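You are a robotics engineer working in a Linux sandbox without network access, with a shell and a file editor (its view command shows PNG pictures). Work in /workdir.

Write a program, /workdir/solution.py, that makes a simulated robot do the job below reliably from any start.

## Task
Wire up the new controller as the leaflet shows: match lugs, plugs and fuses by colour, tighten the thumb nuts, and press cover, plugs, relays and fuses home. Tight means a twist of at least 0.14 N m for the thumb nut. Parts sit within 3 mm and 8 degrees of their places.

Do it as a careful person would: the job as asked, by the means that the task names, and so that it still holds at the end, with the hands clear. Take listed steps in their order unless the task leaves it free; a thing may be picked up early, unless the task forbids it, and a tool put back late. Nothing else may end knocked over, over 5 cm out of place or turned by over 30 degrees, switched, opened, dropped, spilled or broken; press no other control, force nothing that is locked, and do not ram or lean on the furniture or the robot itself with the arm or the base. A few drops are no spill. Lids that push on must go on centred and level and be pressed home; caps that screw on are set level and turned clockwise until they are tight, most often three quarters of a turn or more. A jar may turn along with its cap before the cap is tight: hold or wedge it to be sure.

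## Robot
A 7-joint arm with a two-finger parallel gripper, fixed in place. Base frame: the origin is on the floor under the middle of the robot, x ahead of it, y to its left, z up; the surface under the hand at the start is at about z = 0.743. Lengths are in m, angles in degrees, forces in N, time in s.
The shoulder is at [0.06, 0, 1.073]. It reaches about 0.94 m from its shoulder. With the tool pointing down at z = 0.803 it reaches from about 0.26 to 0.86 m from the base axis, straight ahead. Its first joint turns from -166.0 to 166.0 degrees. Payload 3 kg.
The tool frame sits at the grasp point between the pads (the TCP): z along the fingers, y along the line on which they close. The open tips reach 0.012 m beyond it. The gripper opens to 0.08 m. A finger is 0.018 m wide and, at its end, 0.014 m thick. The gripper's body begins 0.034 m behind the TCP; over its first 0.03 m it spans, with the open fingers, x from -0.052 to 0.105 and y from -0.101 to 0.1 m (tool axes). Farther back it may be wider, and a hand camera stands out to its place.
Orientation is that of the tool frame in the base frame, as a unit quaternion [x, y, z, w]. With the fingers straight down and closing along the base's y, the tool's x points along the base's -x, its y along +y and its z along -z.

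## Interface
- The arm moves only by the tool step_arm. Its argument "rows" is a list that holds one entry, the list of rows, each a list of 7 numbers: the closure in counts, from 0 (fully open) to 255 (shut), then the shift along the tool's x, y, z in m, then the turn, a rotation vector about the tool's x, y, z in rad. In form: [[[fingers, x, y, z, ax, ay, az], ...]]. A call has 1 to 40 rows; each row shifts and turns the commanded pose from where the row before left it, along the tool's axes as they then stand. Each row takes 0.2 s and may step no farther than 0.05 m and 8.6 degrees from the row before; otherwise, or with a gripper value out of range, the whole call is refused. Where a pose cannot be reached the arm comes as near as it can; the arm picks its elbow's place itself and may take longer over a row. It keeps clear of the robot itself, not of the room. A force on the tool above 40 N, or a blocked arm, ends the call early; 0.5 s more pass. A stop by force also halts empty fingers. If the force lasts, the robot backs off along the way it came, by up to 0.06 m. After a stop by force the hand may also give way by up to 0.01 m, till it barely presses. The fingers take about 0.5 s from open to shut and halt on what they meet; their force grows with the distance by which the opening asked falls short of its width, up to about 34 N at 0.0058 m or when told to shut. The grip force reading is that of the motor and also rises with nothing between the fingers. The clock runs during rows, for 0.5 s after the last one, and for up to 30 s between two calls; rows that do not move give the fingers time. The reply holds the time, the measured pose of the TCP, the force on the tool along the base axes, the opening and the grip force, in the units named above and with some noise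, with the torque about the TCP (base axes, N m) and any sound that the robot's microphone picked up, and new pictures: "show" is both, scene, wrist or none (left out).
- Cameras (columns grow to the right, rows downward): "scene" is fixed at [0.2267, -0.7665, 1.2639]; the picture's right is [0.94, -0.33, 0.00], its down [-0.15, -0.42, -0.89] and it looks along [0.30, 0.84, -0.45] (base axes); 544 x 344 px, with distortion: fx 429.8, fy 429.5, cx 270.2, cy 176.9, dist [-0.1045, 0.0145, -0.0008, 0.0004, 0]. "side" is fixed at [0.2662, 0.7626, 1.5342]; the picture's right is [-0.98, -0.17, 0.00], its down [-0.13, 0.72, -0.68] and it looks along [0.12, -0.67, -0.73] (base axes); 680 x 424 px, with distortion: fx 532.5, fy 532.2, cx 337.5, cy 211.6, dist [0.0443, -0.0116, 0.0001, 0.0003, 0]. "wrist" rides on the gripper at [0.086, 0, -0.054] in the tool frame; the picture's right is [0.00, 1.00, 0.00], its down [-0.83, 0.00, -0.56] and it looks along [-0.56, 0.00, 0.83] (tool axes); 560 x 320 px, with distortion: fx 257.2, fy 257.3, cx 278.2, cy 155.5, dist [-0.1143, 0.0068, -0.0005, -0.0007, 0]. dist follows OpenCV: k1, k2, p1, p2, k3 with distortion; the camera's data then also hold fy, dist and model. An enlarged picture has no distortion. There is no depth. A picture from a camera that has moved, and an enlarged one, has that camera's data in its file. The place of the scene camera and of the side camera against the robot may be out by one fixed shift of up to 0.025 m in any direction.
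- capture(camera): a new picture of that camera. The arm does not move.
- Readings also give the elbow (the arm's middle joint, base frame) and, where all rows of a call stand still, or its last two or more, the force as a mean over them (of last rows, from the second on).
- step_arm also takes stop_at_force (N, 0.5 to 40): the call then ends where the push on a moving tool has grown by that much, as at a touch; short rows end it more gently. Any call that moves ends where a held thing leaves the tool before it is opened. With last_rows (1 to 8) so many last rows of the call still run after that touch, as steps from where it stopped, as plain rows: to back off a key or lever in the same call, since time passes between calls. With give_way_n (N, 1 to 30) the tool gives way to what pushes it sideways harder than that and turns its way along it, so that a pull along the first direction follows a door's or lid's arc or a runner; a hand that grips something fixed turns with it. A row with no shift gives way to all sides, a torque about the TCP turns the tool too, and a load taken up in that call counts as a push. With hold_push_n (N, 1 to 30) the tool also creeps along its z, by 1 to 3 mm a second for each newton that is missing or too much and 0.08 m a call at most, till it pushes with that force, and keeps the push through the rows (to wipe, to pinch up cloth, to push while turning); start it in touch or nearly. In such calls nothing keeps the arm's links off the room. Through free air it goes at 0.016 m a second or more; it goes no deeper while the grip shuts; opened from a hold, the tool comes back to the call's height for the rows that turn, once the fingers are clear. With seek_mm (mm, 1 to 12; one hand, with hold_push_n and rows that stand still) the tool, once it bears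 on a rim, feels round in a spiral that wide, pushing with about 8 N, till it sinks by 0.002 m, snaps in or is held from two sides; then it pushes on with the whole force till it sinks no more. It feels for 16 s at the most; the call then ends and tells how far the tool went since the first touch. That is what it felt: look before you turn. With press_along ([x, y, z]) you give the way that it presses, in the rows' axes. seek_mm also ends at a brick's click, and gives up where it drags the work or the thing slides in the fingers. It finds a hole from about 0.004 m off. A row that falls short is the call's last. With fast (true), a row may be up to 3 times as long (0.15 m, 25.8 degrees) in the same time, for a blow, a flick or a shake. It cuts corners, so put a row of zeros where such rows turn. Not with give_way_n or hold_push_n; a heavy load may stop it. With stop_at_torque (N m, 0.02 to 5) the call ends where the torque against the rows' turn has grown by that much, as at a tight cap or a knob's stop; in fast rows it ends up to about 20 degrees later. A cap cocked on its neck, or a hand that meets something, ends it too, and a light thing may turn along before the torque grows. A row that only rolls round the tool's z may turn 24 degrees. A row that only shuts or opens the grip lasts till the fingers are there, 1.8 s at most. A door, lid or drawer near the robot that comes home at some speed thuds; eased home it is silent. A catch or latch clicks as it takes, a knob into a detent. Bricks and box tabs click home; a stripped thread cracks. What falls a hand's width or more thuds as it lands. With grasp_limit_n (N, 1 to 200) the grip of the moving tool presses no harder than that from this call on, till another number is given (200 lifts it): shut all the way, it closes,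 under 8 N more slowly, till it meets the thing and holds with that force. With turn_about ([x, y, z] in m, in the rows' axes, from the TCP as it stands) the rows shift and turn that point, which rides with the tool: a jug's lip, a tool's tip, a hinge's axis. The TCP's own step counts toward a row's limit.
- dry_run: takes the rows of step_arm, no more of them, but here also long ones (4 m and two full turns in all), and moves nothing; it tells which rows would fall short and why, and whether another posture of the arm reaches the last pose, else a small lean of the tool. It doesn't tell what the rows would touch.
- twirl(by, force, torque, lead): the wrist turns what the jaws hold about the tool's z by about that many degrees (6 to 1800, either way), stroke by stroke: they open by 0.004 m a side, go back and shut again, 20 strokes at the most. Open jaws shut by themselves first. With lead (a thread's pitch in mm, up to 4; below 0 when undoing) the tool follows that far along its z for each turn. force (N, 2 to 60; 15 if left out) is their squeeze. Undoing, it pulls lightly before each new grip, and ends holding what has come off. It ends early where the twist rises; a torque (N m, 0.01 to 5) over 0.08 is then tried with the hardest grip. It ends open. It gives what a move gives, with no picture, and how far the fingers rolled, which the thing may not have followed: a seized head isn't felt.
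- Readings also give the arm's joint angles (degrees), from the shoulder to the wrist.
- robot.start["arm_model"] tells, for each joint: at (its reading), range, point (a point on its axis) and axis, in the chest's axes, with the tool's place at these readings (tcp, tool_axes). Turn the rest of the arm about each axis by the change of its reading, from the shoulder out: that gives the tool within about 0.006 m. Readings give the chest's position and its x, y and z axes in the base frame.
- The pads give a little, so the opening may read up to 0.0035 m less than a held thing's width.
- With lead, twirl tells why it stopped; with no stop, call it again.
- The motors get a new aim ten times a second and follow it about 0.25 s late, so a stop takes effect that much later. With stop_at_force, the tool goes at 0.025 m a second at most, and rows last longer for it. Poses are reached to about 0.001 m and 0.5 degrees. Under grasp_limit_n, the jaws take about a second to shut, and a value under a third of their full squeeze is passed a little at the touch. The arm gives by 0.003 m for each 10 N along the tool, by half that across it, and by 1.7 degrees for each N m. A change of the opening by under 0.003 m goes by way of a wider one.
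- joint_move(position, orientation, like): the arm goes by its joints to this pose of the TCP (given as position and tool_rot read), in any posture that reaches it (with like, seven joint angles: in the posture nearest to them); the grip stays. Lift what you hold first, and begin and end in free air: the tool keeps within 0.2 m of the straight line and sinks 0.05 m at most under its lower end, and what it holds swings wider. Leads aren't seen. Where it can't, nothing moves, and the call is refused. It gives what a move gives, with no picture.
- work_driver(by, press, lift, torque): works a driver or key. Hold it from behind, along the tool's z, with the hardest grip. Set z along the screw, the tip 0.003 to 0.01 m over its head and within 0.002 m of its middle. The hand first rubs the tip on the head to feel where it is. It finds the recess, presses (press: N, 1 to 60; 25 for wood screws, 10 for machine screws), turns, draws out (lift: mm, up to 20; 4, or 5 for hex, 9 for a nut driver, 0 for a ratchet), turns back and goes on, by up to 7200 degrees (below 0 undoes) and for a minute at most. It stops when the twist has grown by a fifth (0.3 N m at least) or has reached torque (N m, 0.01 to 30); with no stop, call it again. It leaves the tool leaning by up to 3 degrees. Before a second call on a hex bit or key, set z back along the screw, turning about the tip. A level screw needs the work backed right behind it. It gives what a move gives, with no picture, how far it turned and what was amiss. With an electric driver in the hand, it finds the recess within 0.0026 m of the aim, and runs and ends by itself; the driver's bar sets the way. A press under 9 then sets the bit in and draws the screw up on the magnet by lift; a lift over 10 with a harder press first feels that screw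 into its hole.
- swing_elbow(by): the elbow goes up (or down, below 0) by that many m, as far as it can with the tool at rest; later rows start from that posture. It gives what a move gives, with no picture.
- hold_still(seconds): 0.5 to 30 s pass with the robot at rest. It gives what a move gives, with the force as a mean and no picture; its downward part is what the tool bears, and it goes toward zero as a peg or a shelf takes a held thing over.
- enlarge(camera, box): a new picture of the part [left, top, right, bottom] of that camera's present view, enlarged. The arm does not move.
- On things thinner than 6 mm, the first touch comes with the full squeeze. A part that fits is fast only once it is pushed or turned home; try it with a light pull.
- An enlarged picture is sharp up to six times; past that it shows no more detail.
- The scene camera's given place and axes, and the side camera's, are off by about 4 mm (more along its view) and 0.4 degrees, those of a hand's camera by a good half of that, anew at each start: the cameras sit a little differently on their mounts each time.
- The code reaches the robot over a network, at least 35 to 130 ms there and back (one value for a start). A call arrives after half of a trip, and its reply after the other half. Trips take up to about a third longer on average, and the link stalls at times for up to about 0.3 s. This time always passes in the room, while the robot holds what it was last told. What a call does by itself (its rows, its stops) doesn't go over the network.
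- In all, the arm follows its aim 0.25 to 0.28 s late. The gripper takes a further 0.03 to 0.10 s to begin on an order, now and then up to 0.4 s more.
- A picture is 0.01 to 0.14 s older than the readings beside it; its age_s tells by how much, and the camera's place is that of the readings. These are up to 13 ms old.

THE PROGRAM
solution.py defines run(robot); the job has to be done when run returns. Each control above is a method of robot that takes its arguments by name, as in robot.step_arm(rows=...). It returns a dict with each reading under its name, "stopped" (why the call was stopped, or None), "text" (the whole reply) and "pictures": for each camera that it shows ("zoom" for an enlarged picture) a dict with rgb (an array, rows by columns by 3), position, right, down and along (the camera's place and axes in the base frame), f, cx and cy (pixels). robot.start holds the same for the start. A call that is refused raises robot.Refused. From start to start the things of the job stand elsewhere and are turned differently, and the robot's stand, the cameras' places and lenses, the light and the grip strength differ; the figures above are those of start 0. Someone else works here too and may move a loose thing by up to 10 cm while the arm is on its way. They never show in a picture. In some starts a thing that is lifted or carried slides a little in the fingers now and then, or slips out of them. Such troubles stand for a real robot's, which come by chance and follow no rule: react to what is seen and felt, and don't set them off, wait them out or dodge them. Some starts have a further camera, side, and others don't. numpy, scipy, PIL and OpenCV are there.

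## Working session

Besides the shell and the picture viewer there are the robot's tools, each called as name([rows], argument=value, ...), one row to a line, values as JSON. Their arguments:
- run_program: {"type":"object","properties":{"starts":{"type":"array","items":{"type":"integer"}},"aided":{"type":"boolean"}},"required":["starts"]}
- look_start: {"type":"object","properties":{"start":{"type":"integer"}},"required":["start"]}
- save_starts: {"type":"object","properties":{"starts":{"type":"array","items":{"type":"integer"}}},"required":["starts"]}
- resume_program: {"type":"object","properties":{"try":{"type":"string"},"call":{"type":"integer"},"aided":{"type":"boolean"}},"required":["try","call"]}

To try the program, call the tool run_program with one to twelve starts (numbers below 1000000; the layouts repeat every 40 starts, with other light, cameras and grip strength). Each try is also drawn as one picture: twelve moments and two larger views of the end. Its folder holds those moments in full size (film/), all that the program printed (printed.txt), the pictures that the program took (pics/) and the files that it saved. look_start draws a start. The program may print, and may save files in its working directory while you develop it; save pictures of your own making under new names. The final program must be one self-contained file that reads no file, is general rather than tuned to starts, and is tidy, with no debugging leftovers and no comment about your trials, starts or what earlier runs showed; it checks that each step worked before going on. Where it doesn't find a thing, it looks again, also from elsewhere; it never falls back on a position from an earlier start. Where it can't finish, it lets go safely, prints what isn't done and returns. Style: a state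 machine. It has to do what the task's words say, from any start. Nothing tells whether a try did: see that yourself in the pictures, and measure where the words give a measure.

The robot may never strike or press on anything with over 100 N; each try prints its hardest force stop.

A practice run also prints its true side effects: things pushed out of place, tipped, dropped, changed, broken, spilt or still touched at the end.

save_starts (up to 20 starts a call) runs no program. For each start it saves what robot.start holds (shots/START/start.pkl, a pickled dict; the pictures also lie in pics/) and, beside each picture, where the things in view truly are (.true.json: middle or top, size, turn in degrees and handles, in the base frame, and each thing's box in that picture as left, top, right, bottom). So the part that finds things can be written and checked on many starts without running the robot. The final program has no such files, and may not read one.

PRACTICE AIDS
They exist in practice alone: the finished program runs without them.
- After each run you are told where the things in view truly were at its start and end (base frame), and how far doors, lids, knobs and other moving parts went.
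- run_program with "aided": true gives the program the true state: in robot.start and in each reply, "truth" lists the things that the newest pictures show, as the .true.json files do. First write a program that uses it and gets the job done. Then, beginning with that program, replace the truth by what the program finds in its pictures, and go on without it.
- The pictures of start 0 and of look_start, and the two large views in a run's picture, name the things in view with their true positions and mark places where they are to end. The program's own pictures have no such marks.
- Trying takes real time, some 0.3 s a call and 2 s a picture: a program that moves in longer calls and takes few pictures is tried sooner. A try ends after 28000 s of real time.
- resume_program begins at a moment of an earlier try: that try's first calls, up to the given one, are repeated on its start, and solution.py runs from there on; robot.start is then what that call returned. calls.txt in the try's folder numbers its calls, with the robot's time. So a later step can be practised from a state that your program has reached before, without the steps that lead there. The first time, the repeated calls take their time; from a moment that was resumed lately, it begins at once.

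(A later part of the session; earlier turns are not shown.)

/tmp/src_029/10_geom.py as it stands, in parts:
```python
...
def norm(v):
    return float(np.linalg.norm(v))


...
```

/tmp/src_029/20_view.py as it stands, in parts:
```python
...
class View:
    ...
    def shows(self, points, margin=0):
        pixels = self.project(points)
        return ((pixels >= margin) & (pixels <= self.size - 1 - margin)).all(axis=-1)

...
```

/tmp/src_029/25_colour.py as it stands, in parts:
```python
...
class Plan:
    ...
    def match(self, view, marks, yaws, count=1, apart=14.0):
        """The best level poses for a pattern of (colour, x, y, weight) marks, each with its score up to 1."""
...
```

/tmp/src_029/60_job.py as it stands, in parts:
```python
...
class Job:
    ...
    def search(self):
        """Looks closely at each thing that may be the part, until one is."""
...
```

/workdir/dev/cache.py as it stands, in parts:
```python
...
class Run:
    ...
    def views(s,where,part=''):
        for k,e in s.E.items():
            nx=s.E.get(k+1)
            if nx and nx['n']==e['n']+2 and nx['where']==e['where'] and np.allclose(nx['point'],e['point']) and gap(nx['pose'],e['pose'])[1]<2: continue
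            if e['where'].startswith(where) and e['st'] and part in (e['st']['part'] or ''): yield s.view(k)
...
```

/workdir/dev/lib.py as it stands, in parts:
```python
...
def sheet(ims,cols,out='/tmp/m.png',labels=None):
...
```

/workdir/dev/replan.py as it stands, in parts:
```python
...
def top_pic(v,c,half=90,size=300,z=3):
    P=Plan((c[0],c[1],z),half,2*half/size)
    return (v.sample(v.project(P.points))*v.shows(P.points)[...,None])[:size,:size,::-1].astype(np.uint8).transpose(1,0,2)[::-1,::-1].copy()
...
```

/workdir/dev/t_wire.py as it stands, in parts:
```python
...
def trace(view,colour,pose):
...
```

```bash
cd /workdir && cat src/00_head.py src/15_model.py src/16_parts.py src/42_terrain.py; cat dev/tracer.py
```

```text
"""Wires up the controller: lugs, thumb nuts, cover, plugs, relays and fuses.

Lengths are in millimetres and angles in degrees; metres appear only where the
robot is called. Poses are 4 x 4 matrices. The board frame has its origin on the
board under the middle stud, x towards the controller and y towards the red stud.
"""
import collections
import contextlib
import itertools
import re

import cv2
import numpy as np
from scipy.ndimage import percentile_filter
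from scipy.spatial import ConvexHull
from scipy.spatial.transform import Rotation
# --------------------------------------------------------------------------- the board and the hand

SURFACE_HEIGHT = 743.0
TABLE = -3.0
BENCH_FRONT = -125.0
BENCH_BACK = 349.0
BENCH_SEAM = 370.0
STUDS = {"black": -84.0, "blue": -42.0, "green": 0.0, "yellow": 42.0, "red": 84.0}
PLUG_SOCKETS = {"white": -148.0, "orange": -186.0, "purple": -224.0}
RELAY_SOCKETS = [(-40.0, -158.0, 22.0), (-40.0, -215.0, 22.0)]
FUSE_HOLDERS = {"green": (10.0, -270.0, 18.0), "orange": (-40.0, -270.0, 18.0)}
RELAY_NESTS = [(-5.0, 263.0, 13.0), (-5.0, 320.0, 13.0)]
FUSE_NESTS = [(-5.0, 170.0, 13.0), (-5.0, 212.0, 13.0)]
OUTLET = np.array([178.0, -20.0, 3.0])
STUD_TOP = 27.0
RING_SEAT = 17.3

BOARD = Shape(
    [box(35.8, 15.9, (8, 30), at=(0, y, 0)) for y in (-113, 113)]
    + [box((39.1, 57), 22.9, (6.7, 24), at=(0, y, 0)) for y in PLUG_SOCKETS.values()]
    + [box(34, 32, (-22, 0), at=p) for p in RELAY_SOCKETS]
    + [box(13.7, 31.7, (-18, 0), at=p) for p in FUSE_HOLDERS.values()]
    + [box(50, 244, (0, 8), traced=False), box((16, 40), 208, (0, 12.5), traced=False),
       box((-74, -56), (-131, 82), (0, 19), traced=False),
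       box((178, 350), (-63, 23), (0, 40), traced=False)]
    + [box(50, 2.2, (8, 24), at=(0, y, 0), traced=False) for y in (-63, -21, 21, 63)]
    + [box((-58, -14), 12, (10, 22), at=(0, y, 0), traced=False) for y in STUDS.values()]
    + [cylinder(8, (8, RING_SEAT), at=(0, y, 0), traced=False) for y in STUDS.values()]
    + [cylinder(2.5, (8, STUD_TOP), at=(0, y, 0), traced=False) for y in STUDS.values()]
    + [box((24, 39), 8, (0, 19), at=(0, y, 0), traced=False) for y in PLUG_SOCKETS.values()]
    + [box((39, 56), 22, (0, 6.7), at=(0, y, 0), traced=False) for y in PLUG_SOCKETS.values()],
    [rectangle(18, 27.9, 12.65) + (29, y, 0) for c, y in STUDS.items() if c != "yellow"]
    + [rectangle(24, 40, 0.1) + (x, y, 0) for x, y, _ in FUSE_HOLDERS.values()],
    spacing=2.0)

PLATE = Shape([box((-80, 355), (-300, 135), (TABLE, 0), traced=False), box((40, 355), (135, 250), (TABLE, 0), traced=False)])
LEAFLET = Shape([box((362 + 0.6 * z, 520), 450, (0, z), traced=False) for z in range(12, 260, 12)])
TRAY = Shape([box((-30, 20), (150, 344), (TABLE, -1), traced=False)]
             + [box(32, 14, (-14, 0), at=p, traced=False) for p in FUSE_NESTS]
             + [box(32, 30, (-14, 0), at=p, traced=False) for p in RELAY_NESTS])

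# Coloured spots by which the board is first made out: colour, x, y, weight.
LANDMARKS = (
    [("blue", x + dx, y + dy, 1) for x, y, _ in RELAY_SOCKETS for dx in (-8, 8) for dy in (-8, 8)]
    + [("yellow", x, y, 1) for x in (-15, 15) for y in (-113, -63, -21, 21, 63, 113)]
    + [(c, x, y, 1) for c, y in STUDS.items() if c != "black" for x in (-28, 29)]
    + [(c, x, y, 1) for c, y in PLUG_SOCKETS.items() if c != "white" for x in (44, 52)]
    + [("grey", x, y, 1) for x in (-105, 85) for y in (-240, -160, -80, 0)])

DOWN = turn(Y, 180)
CAMERA = shift(85.55, 0, -54.1) @ turn(Y, -34.23) @ turn(Z, 90)


def finger_shape(side):
    def section(z, half_width, inner, outer):
        return [(x, side * y, z) for x in (-half_width, half_width) for y in (inner, outer)]

    return Shape([Solid(section(12.2, 8.8, 0, 13.5) + section(-6.3, 8.8, 0, 14.5)),
                  Solid(section(-6.3, 8.8, 7, 14.5) + section(-36, 10.5, 12, 26.5), traced=False)])


FINGERS = {side: finger_shape(side) for side in (-1, 1)}
PALM = Shape([box((-52, 22), 202, (-100, -35), traced=False)])


def hand_shapes(pose, opening):
    return [(PALM, pose)] + [(shape, pose @ shift(0, side * opening / 2, 0)) for side, shape in FINGERS.items()]


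def grid(xs, ys, zs):
    return np.array(list(itertools.product(xs, ys, zs)), float)


# Points on the underside of the hand, and for each the finger (-1, 1) or the body (0) that it belongs to.
FINGER_POINTS = np.vstack([grid(np.linspace(-8.8, 8.8, 5), np.linspace(0, 13.5, 4), [12.2])] + [
    grid((-half, 0, half), (inner, (inner + outer) / 2, outer), [z])
    for z, half, inner, outer in ((3, 8.8, 0, 14), (-6, 8.8, 0, 14.5), (-16, 9.4, 9, 18.5), (-26, 10, 10, 22.5))])
BODY_POINTS = np.vstack(
    [grid(xs, np.linspace(-101, 101, 23), [z]) for xs, z in (((-18, 0, 18), -35), ((-25, 25), -68), ((-32, 32), -100))]
    + [grid([x], np.linspace(-24, 24, 5), [z]) for x, z in ((-35, -34), (-52.5, -45.6), (-48, -75))]
    + [grid([x], (-14, 0, 14), [z]) for x, z in ((105, -60), (94, -46), (78, -48), (60, -72))])
HAND_POINTS = np.vstack([FINGER_POINTS, FINGER_POINTS * (1, -1, 1), BODY_POINTS])
HAND_SIDES = np.repeat([1, -1, 0], [len(FINGER_POINTS), len(FINGER_POINTS), len(BODY_POINTS)])
# --------------------------------------------------------------------------- the shapes of the loose parts

def strain_relief(x):
    return Solid(apply(shift(x, 0, 0) @ turn(Y, -90), np.vstack([circle(3.6, 0, 8), circle(2.5, 6, 8)])), traced=False)


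# Lug: origin in the middle of the sleeve, x towards the ring.
RING = np.array([27.0, 0.0, 0.0])
SHANK = Shape([box(25.8, 11.3, 10.8, bevel=1.9), box((13, 21), 7.8, 2), strain_relief(-13)], spacing=0.9)
LUG = Shape([*SHANK.solids, cylinder(7.6, (-0.3, 1.0), at=RING)], [circle(3.45, 1.0) + RING], spacing=0.9)

# Plug: origin in the middle of the body, x towards the nose.
PLUG = Shape([box(22, 20, 12.6, bevel=1.0), box((9, 21), 15.3, 8.3, bevel=1.0), strain_relief(-11)], spacing=0.9)

# Thumb nut: origin in the middle of its foot.
NUT = Shape([Solid(np.vstack([circle(9.4, 6.2), circle(10.3, 7.1), circle(10.3, 19.1), circle(9.4, 20)])),
             cylinder(7.0, (0, 6.7))], spacing=0.9)

# Cover: origin in the middle of its top, x along it.
COVER = Shape([box(242, 44, (-2.5, 0), bevel=0.8), box(202, 42, (-17, -2.5), traced=False)]
              + [box(16, 36, (-17, -2.5), at=(x, 0, 0), traced=False) for x in (-113, 113)]
              + [box(5, 22, (-24, -17), at=(x, 0, 0), traced=False) for x in (-113, 113)], spacing=2.5)

# Relay: origin in the middle of the case, pins down, x towards the pin that stands crosswise.
RELAY = Shape([box(30.4, 28.2, (-11.6, 14.6), bevel=0.5), box(30.2, 28.0, (-14.2, -11.6)),
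               box(0.8, 6.3, (-24.8, -14), at=(8.6, 0, 0))]
              + [box(6.3, 0.8, (-24.8, -14), at=p) for p in ((-8.6, 0, 0), (0, 8.6, 0), (0, -8.6, 0))])
RELAY_FACES = [Face(14.6 * Z, X, (28, 28), [(7.5, 12.2, 10, 0.5), (1.2, 5, 10, 0.25), (-5.3, -1.2, 9, 0.2), (-12.4, -6.9, 7, 0.55)]),
               Face(-14.2 * Z, X, (28, 28))] + [Face(middle, Z, (28, 28), [(6, 10.2, 9.5, 0.2), (-6.4, 0.9, 8.6, 0.45)])
                                                for middle in (15.2 * X, -15.2 * X, 14.1 * Y, -14.1 * Y)]

# Fuse: origin in the middle of the body, blades down, x along its width.
FUSE = Shape([box(28.8, 7.9, (-11, 9.3), bevel=0.8), box(29.4, 8.7, (9.3, 11), bevel=0.5)]
             + [box(8, 0.8, (-23, -11), at=(x, 0, 0)) for x in (-8, 8)], spacing=0.9)
FUSE_FACES = [Face(11 * Z, Y, (28, 8), [(-3, 3, 4.7, 0.55)]), Face(-11 * Z, Y, (28, 8))]
# --------------------------------------------------------------------------- what stands on the bench

def disc(diameter):
    return cv2.getStructuringElement(cv2.MORPH_ELLIPSE, (diameter, diameter))


class Terrain:
    """Heights over the bench on a millimetre grid: the bare ground, what is fixed, and loose things as last seen."""

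    CORNER = np.array([-260, -520])
    SIZE = np.array([780, 1200])

    def __init__(self):
        self.ground = np.full(self.SIZE[::-1], TABLE, np.float32)
        self.stamp(self.ground, PLATE)
        self.loose = self.ground.copy()
        self.seen = np.zeros(self.ground.shape, bool)
        self.x, self.y = np.meshgrid(*[c + np.arange(n, dtype=np.float32) for c, n in zip(self.CORNER, self.SIZE)])
        self.fixed = self.built_on = self.open = None
        self.furnish([], None)

    def cells(self, points):
        return np.clip(np.rint(np.asarray(points)[..., :2] - self.CORNER), 0, self.SIZE - 1).astype(np.int32)

    def read(self, layer, points):
        cells = self.cells(points)
        return layer[cells[..., 1], cells[..., 0]]

    def stamp(self, layer, shape, pose=np.eye(4)):
        for solid in shape.solids:
            corners = apply(pose, solid.corners)
            inside = cv2.fillConvexPoly(np.zeros(layer.shape, np.uint8), cv2.convexHull(self.cells(corners)), 1) > 0
            layer[inside] = np.maximum(layer[inside], corners[:, 2].max())

    def furnish(self, installed, lost_at):
        """Notes what is fixed. Loose parts are expected on top of that only around a point where one was lost."""
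        self.fixed, taken = self.ground.copy(), self.ground.copy()
        for part in installed:
            self.stamp(taken, part.shape, part.seat)
        self.stamp(self.fixed, BOARD)
        self.stamp(self.fixed, LEAFLET)
        self.fixed = np.maximum(self.fixed, taken)
        self.built_on = self.fixed > self.ground
        self.stamp(self.fixed, TRAY)
        self.open = ~self.built_on & (self.x > BENCH_FRONT - 8) & (self.x < BENCH_BACK)
        if lost_at is not None:
            self.open |= (np.hypot(self.x - lost_at[0], self.y - lost_at[1]) < 70) & (taken == self.ground)

    def is_open(self, points):
        """Whether a loose part can lie there."""
        return self.read(self.open, points)

    def floor(self, point):
        return self.read(self.fixed if self.read(self.built_on, point) else self.ground, point)

    def in_sight(self, point, eye):
        """Whether nothing fixed stands between the eye and the near side of a thing at the point."""
        line = np.linspace(point + 12 * unit((eye - point) * (1, 1, 0)), eye, 80)
        return (self.read(self.fixed, line) < np.maximum(line[:, 2], 15)).all()

    def heights_in(self, view, shape, pose):
        """The heights of the loose things in one view, told by their width; infinite where it shows nothing."""
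        def pixels(above):
            return view.project(np.dstack([self.x, self.y, self.fixed + above]))

        others = np.ones(view.rgb.shape[:2], np.uint8)
        for solid in shape.solids if shape else []:
            cv2.fillConvexPoly(others, cv2.convexHull(np.rint(view.project(apply(pose, solid.corners))).astype(np.int32)), 0)
        for solid in BOARD.solids:
            if view.shows(solid.corners, -200).all():
                cv2.fillConvexPoly(others, cv2.convexHull(np.rint(view.project(solid.corners)).astype(np.int32)), 0)
        others = cv2.erode(others, disc(2 * int(1 + 1.5 * view.f / view.eye[2]) + 1))
        black = body_map(view, "black", lettered=True) * others
        coloured = np.max([colour_map(view, colour) for colour in HUES], axis=0) * others
        bench, seam = self.x > BENCH_FRONT, np.abs(self.y - BENCH_SEAM) < 9
        height = np.zeros(self.ground.shape, np.float32)
        for tall, black_width, coloured_width in ((4.6, 3, 3), (11, 8, 7), (21, 15, 27), (30, 25, 60)):
            low, high = pixels(0.3 * tall), pixels(0.85 * tall)
            for image, width, where in ((black, black_width, bench & (~seam | (tall > 20))), (coloured, coloured_width, True)):
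                mask = (np.minimum(view.sample(low, image), view.sample(high, image)) > 0.58) & where
                height[cv2.morphologyEx(mask.astype(np.uint8), cv2.MORPH_OPEN, disc(width)) > 0] = tall
        height[(height > 10) & (self.fixed > 10)] = 29
        height[self.built_on] = 0
        flat = pixels(0)
        shown = ((flat >= 0) & (flat < np.minimum(view.size, view.centre + (9 * view.f, 0.22 * view.f)))).all(axis=2)
        return np.where(shown, height, np.inf)

    def survey(self, views, shape=None, pose=None):
        """Notes the loose things that the views show, all but the given one."""
        height = np.min([self.heights_in(view, shape, pose) for view in views], axis=0)
        shown = np.isfinite(height)
        self.loose[shown] = np.where(height > 0, self.fixed + height, self.ground)[shown]
        self.seen |= shown

    def relief(self, margin):
        """All heights, each spread sideways by the margin."""
        return cv2.dilate(np.maximum(self.fixed, self.loose), disc(2 * margin + 1))

    def intrusion(self, relief, hands, openings):
        """How far each of the hand's poses would have to rise to be clear of the relief."""
        points = HAND_POINTS @ hands[:, :3, :3].transpose(0, 2, 1) + hands[:, None, :3, 3]
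        points += HAND_SIDES[:, None] * (np.reshape(openings, (-1, 1)) / 2 * hands[:, :3, 1])[:, None]
        return (self.read(relief, points) - points[..., 2]).max(axis=1)

    def room(self, passable):
        """For each place, the distance to the bench's edge or to the nearest thing higher than `passable`."""
        free = (self.relief(0) < self.ground + passable) & (self.x > BENCH_FRONT)
        return cv2.distanceTransform(free.astype(np.uint8), cv2.DIST_L2, 5)

    def free_spots(self, near, count, least_room, passable):
        """Places on level ground close to a point, with nothing higher than `passable` around them."""
        brush = disc(2 * least_room - 15)
        usable = (cv2.dilate(self.ground, brush) == cv2.erode(self.ground, brush)) & (cv2.erode(self.seen.astype(np.uint8), brush) > 0)
        usable &= (self.x > BENCH_FRONT + 45) & (self.x < 300) & (self.y > -290) & (self.y < BENCH_SEAM - 40)
        room = self.room(passable)
        merit = 1000 + np.minimum(room, 2 * least_room) - 0.4 * np.hypot(self.x - near[0], self.y - near[1])
        merit = np.where(usable & (room > least_room), merit, 0).astype(np.float32)
        spots = []
        while len(spots) < count and merit.max() > 0:
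            row, column = np.unravel_index(merit.argmax(), merit.shape)
            spots.append(np.array([self.x[row, column], self.y[row, column], self.ground[row, column]], float))
            cv2.circle(merit, (int(column), int(row)), 50, 0.0, -1)
        return spots
import pickle,time,sys as _sys
np.set_printoptions(suppress=True,precision=2,linewidth=170)
LOG=open('log.pkl','wb'); NCALL=[0]; T0=time.time(); NV=[0]
_OUT=_sys.stdout; _sys.stdout=open('trace.txt','w',buffering=1)
TIME_LIMIT=2400; SKIP_AFTER=4
class Counted:
    def __init__(s,r): s._r=r; s.start=r.start; s.Refused=r.Refused
    def __getattr__(s,n):
        f=getattr(s._r,n)
        def g(**kw):
            NCALL[0]+=1; s.kw={k:v for k,v in kw.items() if k!='rows'}; s.name=n
            return f(**kw)
        return g
_init=Arm.__init__
def _i(self,robot):
    r=Counted(robot)
    if RESUME: r.start={**RESUME['start'],**{k:v for k,v in robot.start.items() if k not in ('pictures','arm_model')}}; NCALL[0]=RESUME['n']; r.start['pictures']['wrist']['rgb']=np.zeros(RESUME['shape'],np.uint8)
    _init(self,r)
    st={k:v for k,v in r.start.items() if k!='pictures'}; st['pictures']={'wrist':{k:v for k,v in r.start['pictures']['wrist'].items() if k!='rgb'}}
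    pickle.dump(dict(kind='start',n=0,start=st,shape=r.start['pictures']['wrist']['rgb'].shape),LOG)
RESUME=None
Arm.__init__=_i
def _where():
    f=_sys._getframe(2); o=[]
    while f and len(o)<2:
        if f.f_code.co_name not in ('follow','move','stay','run','<module>','_run_code','_run_module_as_main','_l','g','<genexpr>'): o.append(f.f_code.co_name)
        f=f.f_back
    return '<'.join(o)
_take=Arm.take_reply
STD=('clock','position','tool_rot','wrist_force','torque','width','finger_force','joint angles','elbow','chest ','joints allow','stops so far')
def _t(self,reply,aim=None):
    r=_take(self,reply,aim); lean,yaw=self.attitude(self.pose)
    ex=[l for l in reply['text'].split('\n') if not l.startswith(STD)]
    print(f"  #{NCALL[0]} t{reply['clock']:.0f} {_where()} p{np.round(self.pose[:3,3],1)} y{yaw:.0f} l{norm(lean):.0f} d{np.round((self.pose-self.aim)[:3,3],1)} F{np.round(self.force,1)} w{self.width:.1f}/{reply['finger_force']:.0f}",' | '.join(ex))
    pickle.dump(dict(kind='move',n=NCALL[0],reply={k:v for k,v in reply.items() if k!='pictures'},pose=self.pose,aim=self.aim,kw=self.robot.kw,opening=self.opening,mount=dict(self.mount.__dict__)),LOG); LOG.flush()
    return r
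Arm.take_reply=_t
_look=Arm.look
def _l(self,point,field,exact=True):
    v=_look(self,point,field,exact)
    print(f'  #{NCALL[0]} view {NV[0]} {_where()} at {np.round(point)}'); v.number=NV[0]; NV[0]+=1
    pickle.dump(dict(kind='view',n=NCALL[0],number=v.number,where=_where(),point=np.array(point),pose=self.pose,width=self.width,given=v.given,f=v.f,centre=v.centre,mount=dict(self.mount.__dict__),png=cv2.imencode('.jpg',v.rgb[:,:,::-1].astype(np.uint8),[cv2.IMWRITE_JPEG_QUALITY,98,cv2.IMWRITE_JPEG_SAMPLING_FACTOR,cv2.IMWRITE_JPEG_SAMPLING_FACTOR_444])[1].tobytes()),LOG); LOG.flush()
    return v
Arm.look=_l
_fit=fit
def fit(shape,guess,views,*a,**k):
    p,q=_fit(shape,guess,views,*a,**k); who=_sys._getframe(1).f_code.co_name
    if who=='<genexpr>': who=_sys._getframe(2).f_code.co_name
    if shape is not BOARD and who not in ('best_fit','any_pose_in','pose_near_stud','fitted'): print(f'   fit {who} q{q:.2f} at{np.round(p[:3,3],1)} moved{np.round(np.r_[(p-guess)[:3,3],untwist(p@inverse(guess))[3:]],1)}')
    return p,q
def _pq(who,p,q): print(f'   fit {who} q{q:.2f} at{np.round(p[:3,3],1)} x{np.round(p[:3,0],2)} z{np.round(p[:3,2],2)}')
_bf=best_fit
def best_fit(fits):
    p,q=_bf(fits); _pq(_sys._getframe(1).f_code.co_name,p,q); return p,q
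_ap=Part.any_pose_in
def _a(self,views,rough):
    p,q=_ap(self,views,rough); _pq('any_pose_in',p,q); return p,q
Part.any_pose_in=_a
_br=Planner.best_route
def _b(self,pose,aside):
    r=_br(self,pose,aside); arm=self.arm
    if not r: print('   route none'); return r
    g=r.grip; h=r.goal.pose@inverse(g.held); f=lambda h:f"y{arm.attitude(h)[1]:.0f} l{lean_of(h)*(1 if h[2,0]>=0 else -1):.0f} m{arm.margin(h):.0f}"
    print(f"   route cost {r.cost:.1f} w{g.width:.0f}/{g.opening:.0f} {f(g.hand)} -> {'seat' if r.goal.is_seat else np.round(r.goal.pose[:3,3])} {f(h)} coil {self.part.coil and round(self.part.coil)}")
    return r
Planner.best_route=_b
PARTKEYS=('done','was_put_in','last_seen','lost_at','coil','failed_grips','setbacks','times_moved','times_in_the_way','is_fast','misses','is_kinked')
def _wrapstate(n):
    f=getattr(Job,n)
    def g(self):
        if n not in ('next_part','carry','review'): print(f'== {n} {self.part.name if self.part else ""} (after call {NCALL[0]}, cpu {time.process_time():.0f})')
        pickle.dump(dict(kind='state',n=NCALL[0],state=n,done=[p.name for p in self.parts if p.done],parts={p.name:{k:v for k,v in p.__dict__.items() if k in PARTKEYS} for p in self.parts},
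            part=self.part and self.part.name,held=self.held,partpose=self.pose,goal=self.goal and tuple(self.goal),grip=self.grip and tuple(self.grip),offsets=self.arm.camera_offsets[-12:],
            aside=self.aside,coil=self.part and self.part.coil,wide=self.wide and self.wide.number,views=[v.number for v in self.views]),LOG)
        if self.arm.reply['clock']>TIME_LIMIT and n=='next_part': print('OUT OF TIME'); return self.finish
        if n=='next_part':
            for p in [p for p in self.parts if not p.done and (p.setbacks>SKIP_AFTER or getattr(p,'unseen',0)>1)]:
                print('SKIPPED',p.name); gone=[p]+[q for q in self.parts if getattr(q,'lug',None) is p]
                self.parts=[q for q in self.parts if q not in gone]; self.pressed_in=[q for q in self.pressed_in if q not in gone]
                for q in self.parts: q.relies_on=[r for r in q.relies_on if r not in gone]
        try: return f(self)
        except Setback as e:
            if 'nowhere' in str(e): self.part.unseen=getattr(self.part,'unseen',0)+1
            raise
    g.__name__=n; setattr(Job,n,g)
for n in ('next_part','review','search','plan','approach','pick_up','carry','put_in','set_down','check','recover','final_check','finish','drag','put_back','mend','undo'):
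    if hasattr(Job,n): _wrapstate(n)
_ji0=Job.__init__
def _j0(self,robot):
    _ji0(self,robot)
    if RESUME:
        self.arm.mount.__dict__.update(RESUME['mount']); self.arm.camera_offsets=RESUME['offsets']; self.arm.opening=RESUME['opening']
        self.arm.base_aim=inverse(self.arm.mount.to_work)@RESUME['aim']
        for p in self.parts: p.__dict__.update(RESUME['parts'].get(p.name,{}))
        self.find_board=self.next_part
        if RESUME['state'] in ('carry','put_in','check','set_down','search'):
            self.turn_to([p for p in self.parts if p.name==RESUME['part']][0],RESUME['aside']); self.held=RESUME['held']; self.pose=RESUME['partpose']; self.find_board=getattr(self,RESUME['state'])
            if RESUME['grip']: self.grip=Grip(*RESUME['grip']); self.goal=Goal(*RESUME['goal'])
Job.__init__=_j0
_run=run
def run(robot):
    try: _run(robot)
    except Exception:
        import traceback; traceback.print_exc(file=_sys.stdout); raise
```

```bash
cd /workdir/dev && cat mk_first.py t_coil.py cache.py sum.sh tt.sh; ls ../runs | sed 's/_start.*//' | uniq -c | tail -12
```

```text
from cache import *
S={}
for d in sorted(glob.glob('/workdir/runs/0*'),reverse=True):
    run,s=int(os.path.basename(d)[:3]),int(d.split('start')[1])
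    if run<20 or s%40 in S or 22<run<28 or not os.path.exists(d+'/log.pkl'): continue
    try: R=Run(run,s); v=next(R.views('look_around','black lug'))
    except Exception as e: continue
    S[s%40]=top_pic(v,(165,110),125,190,4)
ks=sorted(S); print([k for k in range(40) if k not in S])
sheet([S[k] for k in ks],8,labels=ks)
from t_plan import *
ims=[];lab=[]
for a in sys.argv[2:]:
    s,n=map(int,a.split(':')); R=Run(sys.argv[1],s); st=[e for e in R.states('plan') if e['n']<=n][-1]
    P,part,T=restore(R,st); pose=st['partpose']; wide=R.view(st['wide']); c=pose[:3,3]
    path,coil=follow_wire(wide,part.colour,pose); p=top_pic(wide,c,70,300)
    for k,q in enumerate(path): cv2.circle(p,tuple(np.int32((70-(q[1::-1]-c[1::-1]))*300/140).tolist()),1,(255,255,255) if k<12 else (255,0,255),-1)
    ims.append(p); lab.append(f'{a} coil {coil:.0f} hd {heading(pose[:3,0]):.0f}')
sheet(ims,4,labels=lab)
"""samples(run, where-prefix, part-substring): small cached lists of (start, state entry, view)"""
from replan import *
def mkview(e,m):
    G=e['given']
    v=View(dict(rgb=cv2.imdecode(np.frombuffer(e['png'],np.uint8),1)[:,:,::-1],f=e['f'],cx=e['centre'][0],cy=e['centre'][1],position=G[:3,3]/1000,right=G[:3,0],along=G[:3,2]),m,hand_shapes(m.to_work@inverse(e['mount']['to_work'])@e['pose'],e['width']))
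    v.e=e; v.hand=e['pose']; return v
class Run:
    def __init__(s,run,start):
        s.d=f'/workdir/runs/{int(run):03d}_start{start}'; s.start=start; s.L=readlog(s.d); s.m=Mount(); s.m.__dict__.update([e for e in s.L if 'mount' in e][-1]['mount'])
        s.E={e['number']:e for e in s.L if e['kind']=='view'}
        st=None
        for e in s.L:
            if e['kind']=='state': st=e
            e['st']=st
    def view(s,number):
        e=s.E[number]; v=mkview(e,s.m); P=allparts()
        if e['st']: v.screens+=scenery([P[k] for k in e['st']['done'] if k!=e['st']['part']])
        return v
    def at(s,n): return s.view([k for k,e in s.E.items() if e['n']<=n][-1])
    def views(s,where,part=''):
        for k,e in s.E.items():
            nx=s.E.get(k+1)
            if nx and nx['n']==e['n']+2 and nx['where']==e['where'] and np.allclose(nx['point'],e['point']) and gap(nx['pose'],e['pose'])[1]<2: continue
            if e['where'].startswith(where) and e['st'] and part in (e['st']['part'] or ''): yield s.view(k)
    def states(s,name,part=''): return [e for e in s.L if e['kind']=='state' and e['state']==name and part in (e['part'] or '')]
    def arm(s):
        r=FakeRobot(); r.start=dict(s.L[0]['start']); r.start['pictures']['wrist']['rgb']=np.zeros(s.L[0]['shape'],np.uint8)
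        a=Arm(r); a.mount=s.m; return a
def runs(run,starts=None):
    for d in sorted(glob.glob(f'/workdir/runs/{int(run):03d}_start*')):
        s=int(d.split('start')[1])
        if not starts or s in starts: yield Run(run,s)
#!/bin/bash
# sum.sh run : setbacks of each start
for d in $(ls -dv /workdir/runs/$(printf %03d $((10#$1)))_start${2:-*}); do echo "--- $(basename $d)"; awk '/^  #/{n=$1} !/^  #|^   fit|^== |^TUMB|^ /{m=substr($0,1,84); if(m==p){printf " %s",n} else {printf "\n%s %s",m,n}; p=m}END{print ""}' $d/trace.txt | sed 's/thumb nut on the/nut/g; s/ stud:/:/; /^$/d'; done
#!/bin/bash
# tt.sh run start from to [grep -v pattern]
./tr.sh $1 $2 | awk -v a=$3 -v b=$4 '/^ #/{n=substr($1,2)+0} n>=a && n<=b' | grep -Ev "${5:-^$}" | cut -c1-${W:-170}
      1 018
      1 019
     10 020
     12 021
     12 022
      1 023
      1 024
      1 025
      1 026
      1 027
     12 028
     12 029
```

```bash
cd /workdir/dev && cat > mk_kinks.py <<'E'
from cache import *
want=[int(a) for a in sys.argv[1:]]
S={}
for d in sorted(glob.glob('/workdir/runs/0*'),reverse=True):
    run,s=int(os.path.basename(d)[:3]),int(d.split('start')[1])
    if run<20 or s%40 in S or s%40 not in want or 22<run<28 or not os.path.exists(d+'/log.pkl'): continue
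    try: R=Run(run,s); v=next(R.views('look_around','black lug'))
    except Exception as e: continue
    S[s%40]=top_pic(v,(165,110),135,400,4)
ks=sorted(S)
sheet([S[k] for k in ks],4,labels=ks)
E
python mk_kinks.py 2 3 7 11 13 19 23 24 25 26 29 33
```

```text
(no output)
```

View /tmp/m.png

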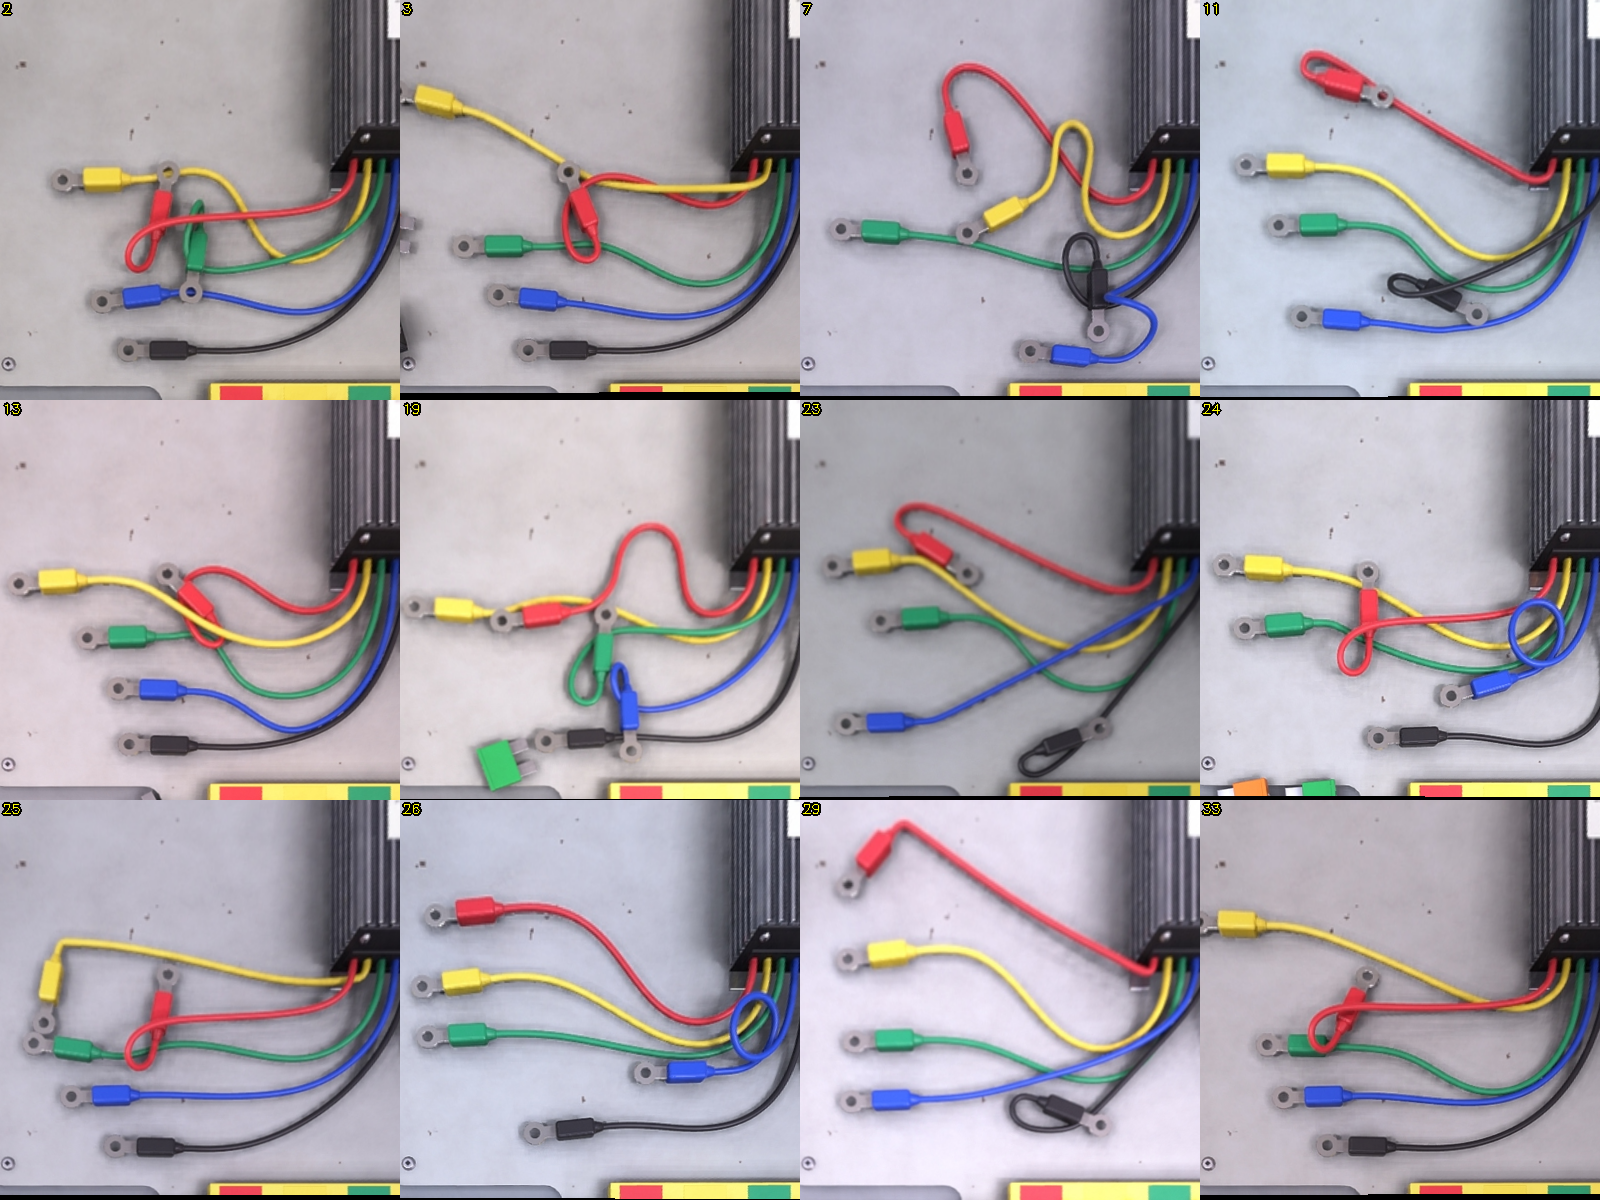

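```bash
cd /workdir/dev && cat > t_tension.py <<'E'
import re,glob,numpy as np
for d in sorted(glob.glob('/workdir/runs/02[1289]_*')):
    part='';out=[]
    for l in open(d+'/trace.txt'):
        m=re.match(r'== \w+ (.*) \(after',l)
        if m: part=m.group(1)
        m=re.match(r'\s+#(\d+) t\d+ (travel<carry|settle<install|settle<set_down) .*F\[([^\]]*)\] w(\S+)(.*)',l)
        if m and ('lug' in part):
            F=np.array(m.group(3).split(),float)
            if np.linalg.norm(F)>4 or 'stop' in m.group(5): out.append(f"{part[:8]} #{m.group(1)} {m.group(2)[7:10]} {np.linalg.norm(F):.0f}{'S' if 'stop' in m.group(5) else ''}")
    if out: print(d[-12:],'; '.join(out))
E
python t_tension.py; for s in 144 145 151 133 143; do echo $s; grep -h "route\|^[a-z].*lug" ../runs/028_start$s/trace.txt | grep -v "coil None" | head -12 | cut -c1-110; done
```

```text
/021_start51 black lu #38 car 1S
022_start110 black lu #28 car 1S
/022_start87 black lu #32 car 6S
028_start146 blue lug #47 car 1S
029_start139 blue lug #144 car 10S
029_start153 red lug #70 car 7S; red lug #125 car 8S
144
   route cost 6.9 w11/21 y-88 l1 m18 -> seat y-0 l0 m43 coil 88
   route cost 7.4 w11/21 y-88 l1 m16 -> seat y-0 l-0 m43 coil 88
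   route cost 8.0 w11/21 y-70 l-2 m32 -> seat y-0 l-0 m43 coil 70
green lug: the red lug is in the way
   route cost 12.7 w11/20 y1 l3 m60 -> [279. 164.   6.] y61 l-0 m49 coil 179
   route cost 7.9 w11/21 y-86 l-0 m10 -> seat y-0 l0 m38 coil 86
   route cost 7.6 w11/20 y86 l10 m57 -> seat y180 l10 m28 coil 94
   route cost 8.0 w11/21 y55 l13 m45 -> seat y180 l10 m29 coil 125
   route cost 4.5 w20/24 y76 l-1 m56 -> seat y-0 l0 m47 coil -76
   route cost 5.4 w20/29 y79 l0 m60 -> seat y-0 l-0 m48 coil -79
   route cost 5.4 w20/29 y88 l0 m52 -> seat y-0 l-0 m49 coil -88
   route none
145
   route cost 7.6 w11/21 y-92 l-0 m13 -> seat y-0 l-0 m48 coil 92
   route cost 8.6 w11/21 y-88 l-0 m14 -> seat y0 l0 m48 coil 88
green lug: the red lug is in the way
   route cost 15.4 w11/22 y174 l-1 m47 -> [279. 164.   6.] y-46 l-0 m42 coil -174
   route cost 7.5 w11/20 y79 l9 m59 -> seat y180 l10 m26 coil 101
   route cost 6.6 w11/21 y-14 l-10 m54 -> seat y-0 l-10 m32 coil 14
   route cost 10.6 w11/20 y-44 l-4 m42 -> seat y-0 l-10 m33 coil 44
   route cost 10.0 w11/20 y-41 l1 m41 -> seat y0 l-10 m33 coil 44
   route cost 6.2 w20/31 y77 l14 m43 -> seat y0 l0 m54 coil -77
   route cost 5.3 w20/29 y81 l0 m52 -> seat y0 l-0 m54 coil -81
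   route cost 5.5 w20/29 y93 l0 m48 -> seat y0 l-0 m56 coil -93
151
   route cost 7.9 w11/20 y-93 l1 m40 -> seat y0 l0 m52 coil 93
   route cost 7.5 w11/20 y-95 l-0 m22 -> seat y0 l-0 m50 coil 95
   route cost 10.8 w11/15 y-91 l-9 m8 -> seat y0 l-10 m34 coil 91
   route cost 6.3 w11/20 y-88 l-0 m24 -> seat y0 l-0 m48 coil 88
   route cost 14.1 w11/21 y165 l-1 m46 -> [279. 164.   6.] y-55 l0 m45 coil -165
   route cost 6.8 w11/20 y-19 l-11 m49 -> seat y0 l-10 m32 coil 19
   route cost 2.6 w20/29 y87 l1 m52 -> seat y-0 l0 m57 coil -87
   route cost 5.3 w20/29 y88 l1 m47 -> seat y0 l-0 m59 coil -87
   route cost 5.4 w20/29 y94 l-2 m34 -> seat y-0 l-0 m60 coil -94
133
   route cost 6.6 w11/21 y-91 l1 m28 -> seat y-0 l-0 m51 coil 91
   route cost 6.7 w11/21 y-92 l-0 m24 -> seat y-0 l0 m50 coil 92
green lug: the red lug is in the way
   route cost 11.7 w11/21 y43 l2 m60 -> [279. 164.   6.] y61 l0 m45 coil 137
   route cost 6.7 w11/21 y-91 l-0 m23 -> seat y-0 l-0 m49 coil 91
   route cost 14.8 w11/23 y67 l4 m45 -> [208. 137.   6.] y180 l0 m32 coil 112
   route cost 9.6 w11/22 y-40 l-1 m54 -> seat y0 l-0 m48 coil 40
   route cost 12.7 w11/26 y74 l17 m43 -> seat y180 l0 m26 coil 114
   route cost 2.5 w20/29 y64 l1 m53 -> seat y-0 l0 m57 coil -64
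   route cost 5.3 w20/29 y88 l1 m46 -> seat y-0 l0 m59 coil -88
   route cost 5.4 w20/29 y96 l-2 m33 -> seat y0 l-0 m60 coil -96
143
   route cost 15.4 w11/18 y110 l1 m59 -> [ 89. 120.   5.] y-51 l-0 m53 coil -110
   route cost 8.3 w11/21 y-41 l-5 m56 -> seat y-0 l0 m58 coil 41
   route cost 7.8 w11/21 y-87 l-0 m11 -> seat y0 l0 m58 coil 87
   route cost 7.8 w11/20 y-86 l1 m18 -> seat y0 l0 m58 coil 86
   route cost 7.9 w11/15 y-85 l-10 m9 -> seat y-0 l-10 m43 coil 85
   route cost 7.8 w11/16 y61 l1 m35 -> seat y-0 l-0 m59 coil -61
   route cost 2.5 w20/29 y92 l1 m48 -> seat y-0 l0 m60 coil -92
   route cost 5.4 w20/29 y89 l1 m40 -> seat y-0 l-0 m59 coil -89
   route cost 5.9 w20/29 y87 l14 m32 -> seat y0 l-0 m59 coil -87
purple plug: it has slid in the fingers
   route cost 9.2 w20/29 y91 l-23 m25 -> seat y-0 l-15 m43 coil -88
```

```bash
cd /workdir/dev && cat > wires.py <<'E'
"""wires.py run:start[:max] ... -> wide views of the wires as the lugs are worked"""
from cache import *
ims=[];lab=[]; cols=int(sys.argv[1]); px=int(sys.argv[2])
for a in sys.argv[3:]:
    run,s,*pat=a.split(':'); R=Run(run,int(s)); k=0
    for v in R.views('look_around',' lug'):
        if pat and not re.search(pat[0],v.e['st']['part']): continue
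        if not v.shows(np.array([[170,80,0.]])).all(): continue
        ims.append(top_pic(v,(170,70),150,px,4)); lab.append(f"{s} #{v.e['n']} {v.e['st']['part'][:-4]}"); k+=1
        if len(pat)>1 and k>=int(pat[1]): break
sheet(ims,cols,labels=lab)
E
python wires.py 5 300 28:144:red 28:145:red 28:151:red 28:133:red 29:153:red:8
```

```text
(no output)
```

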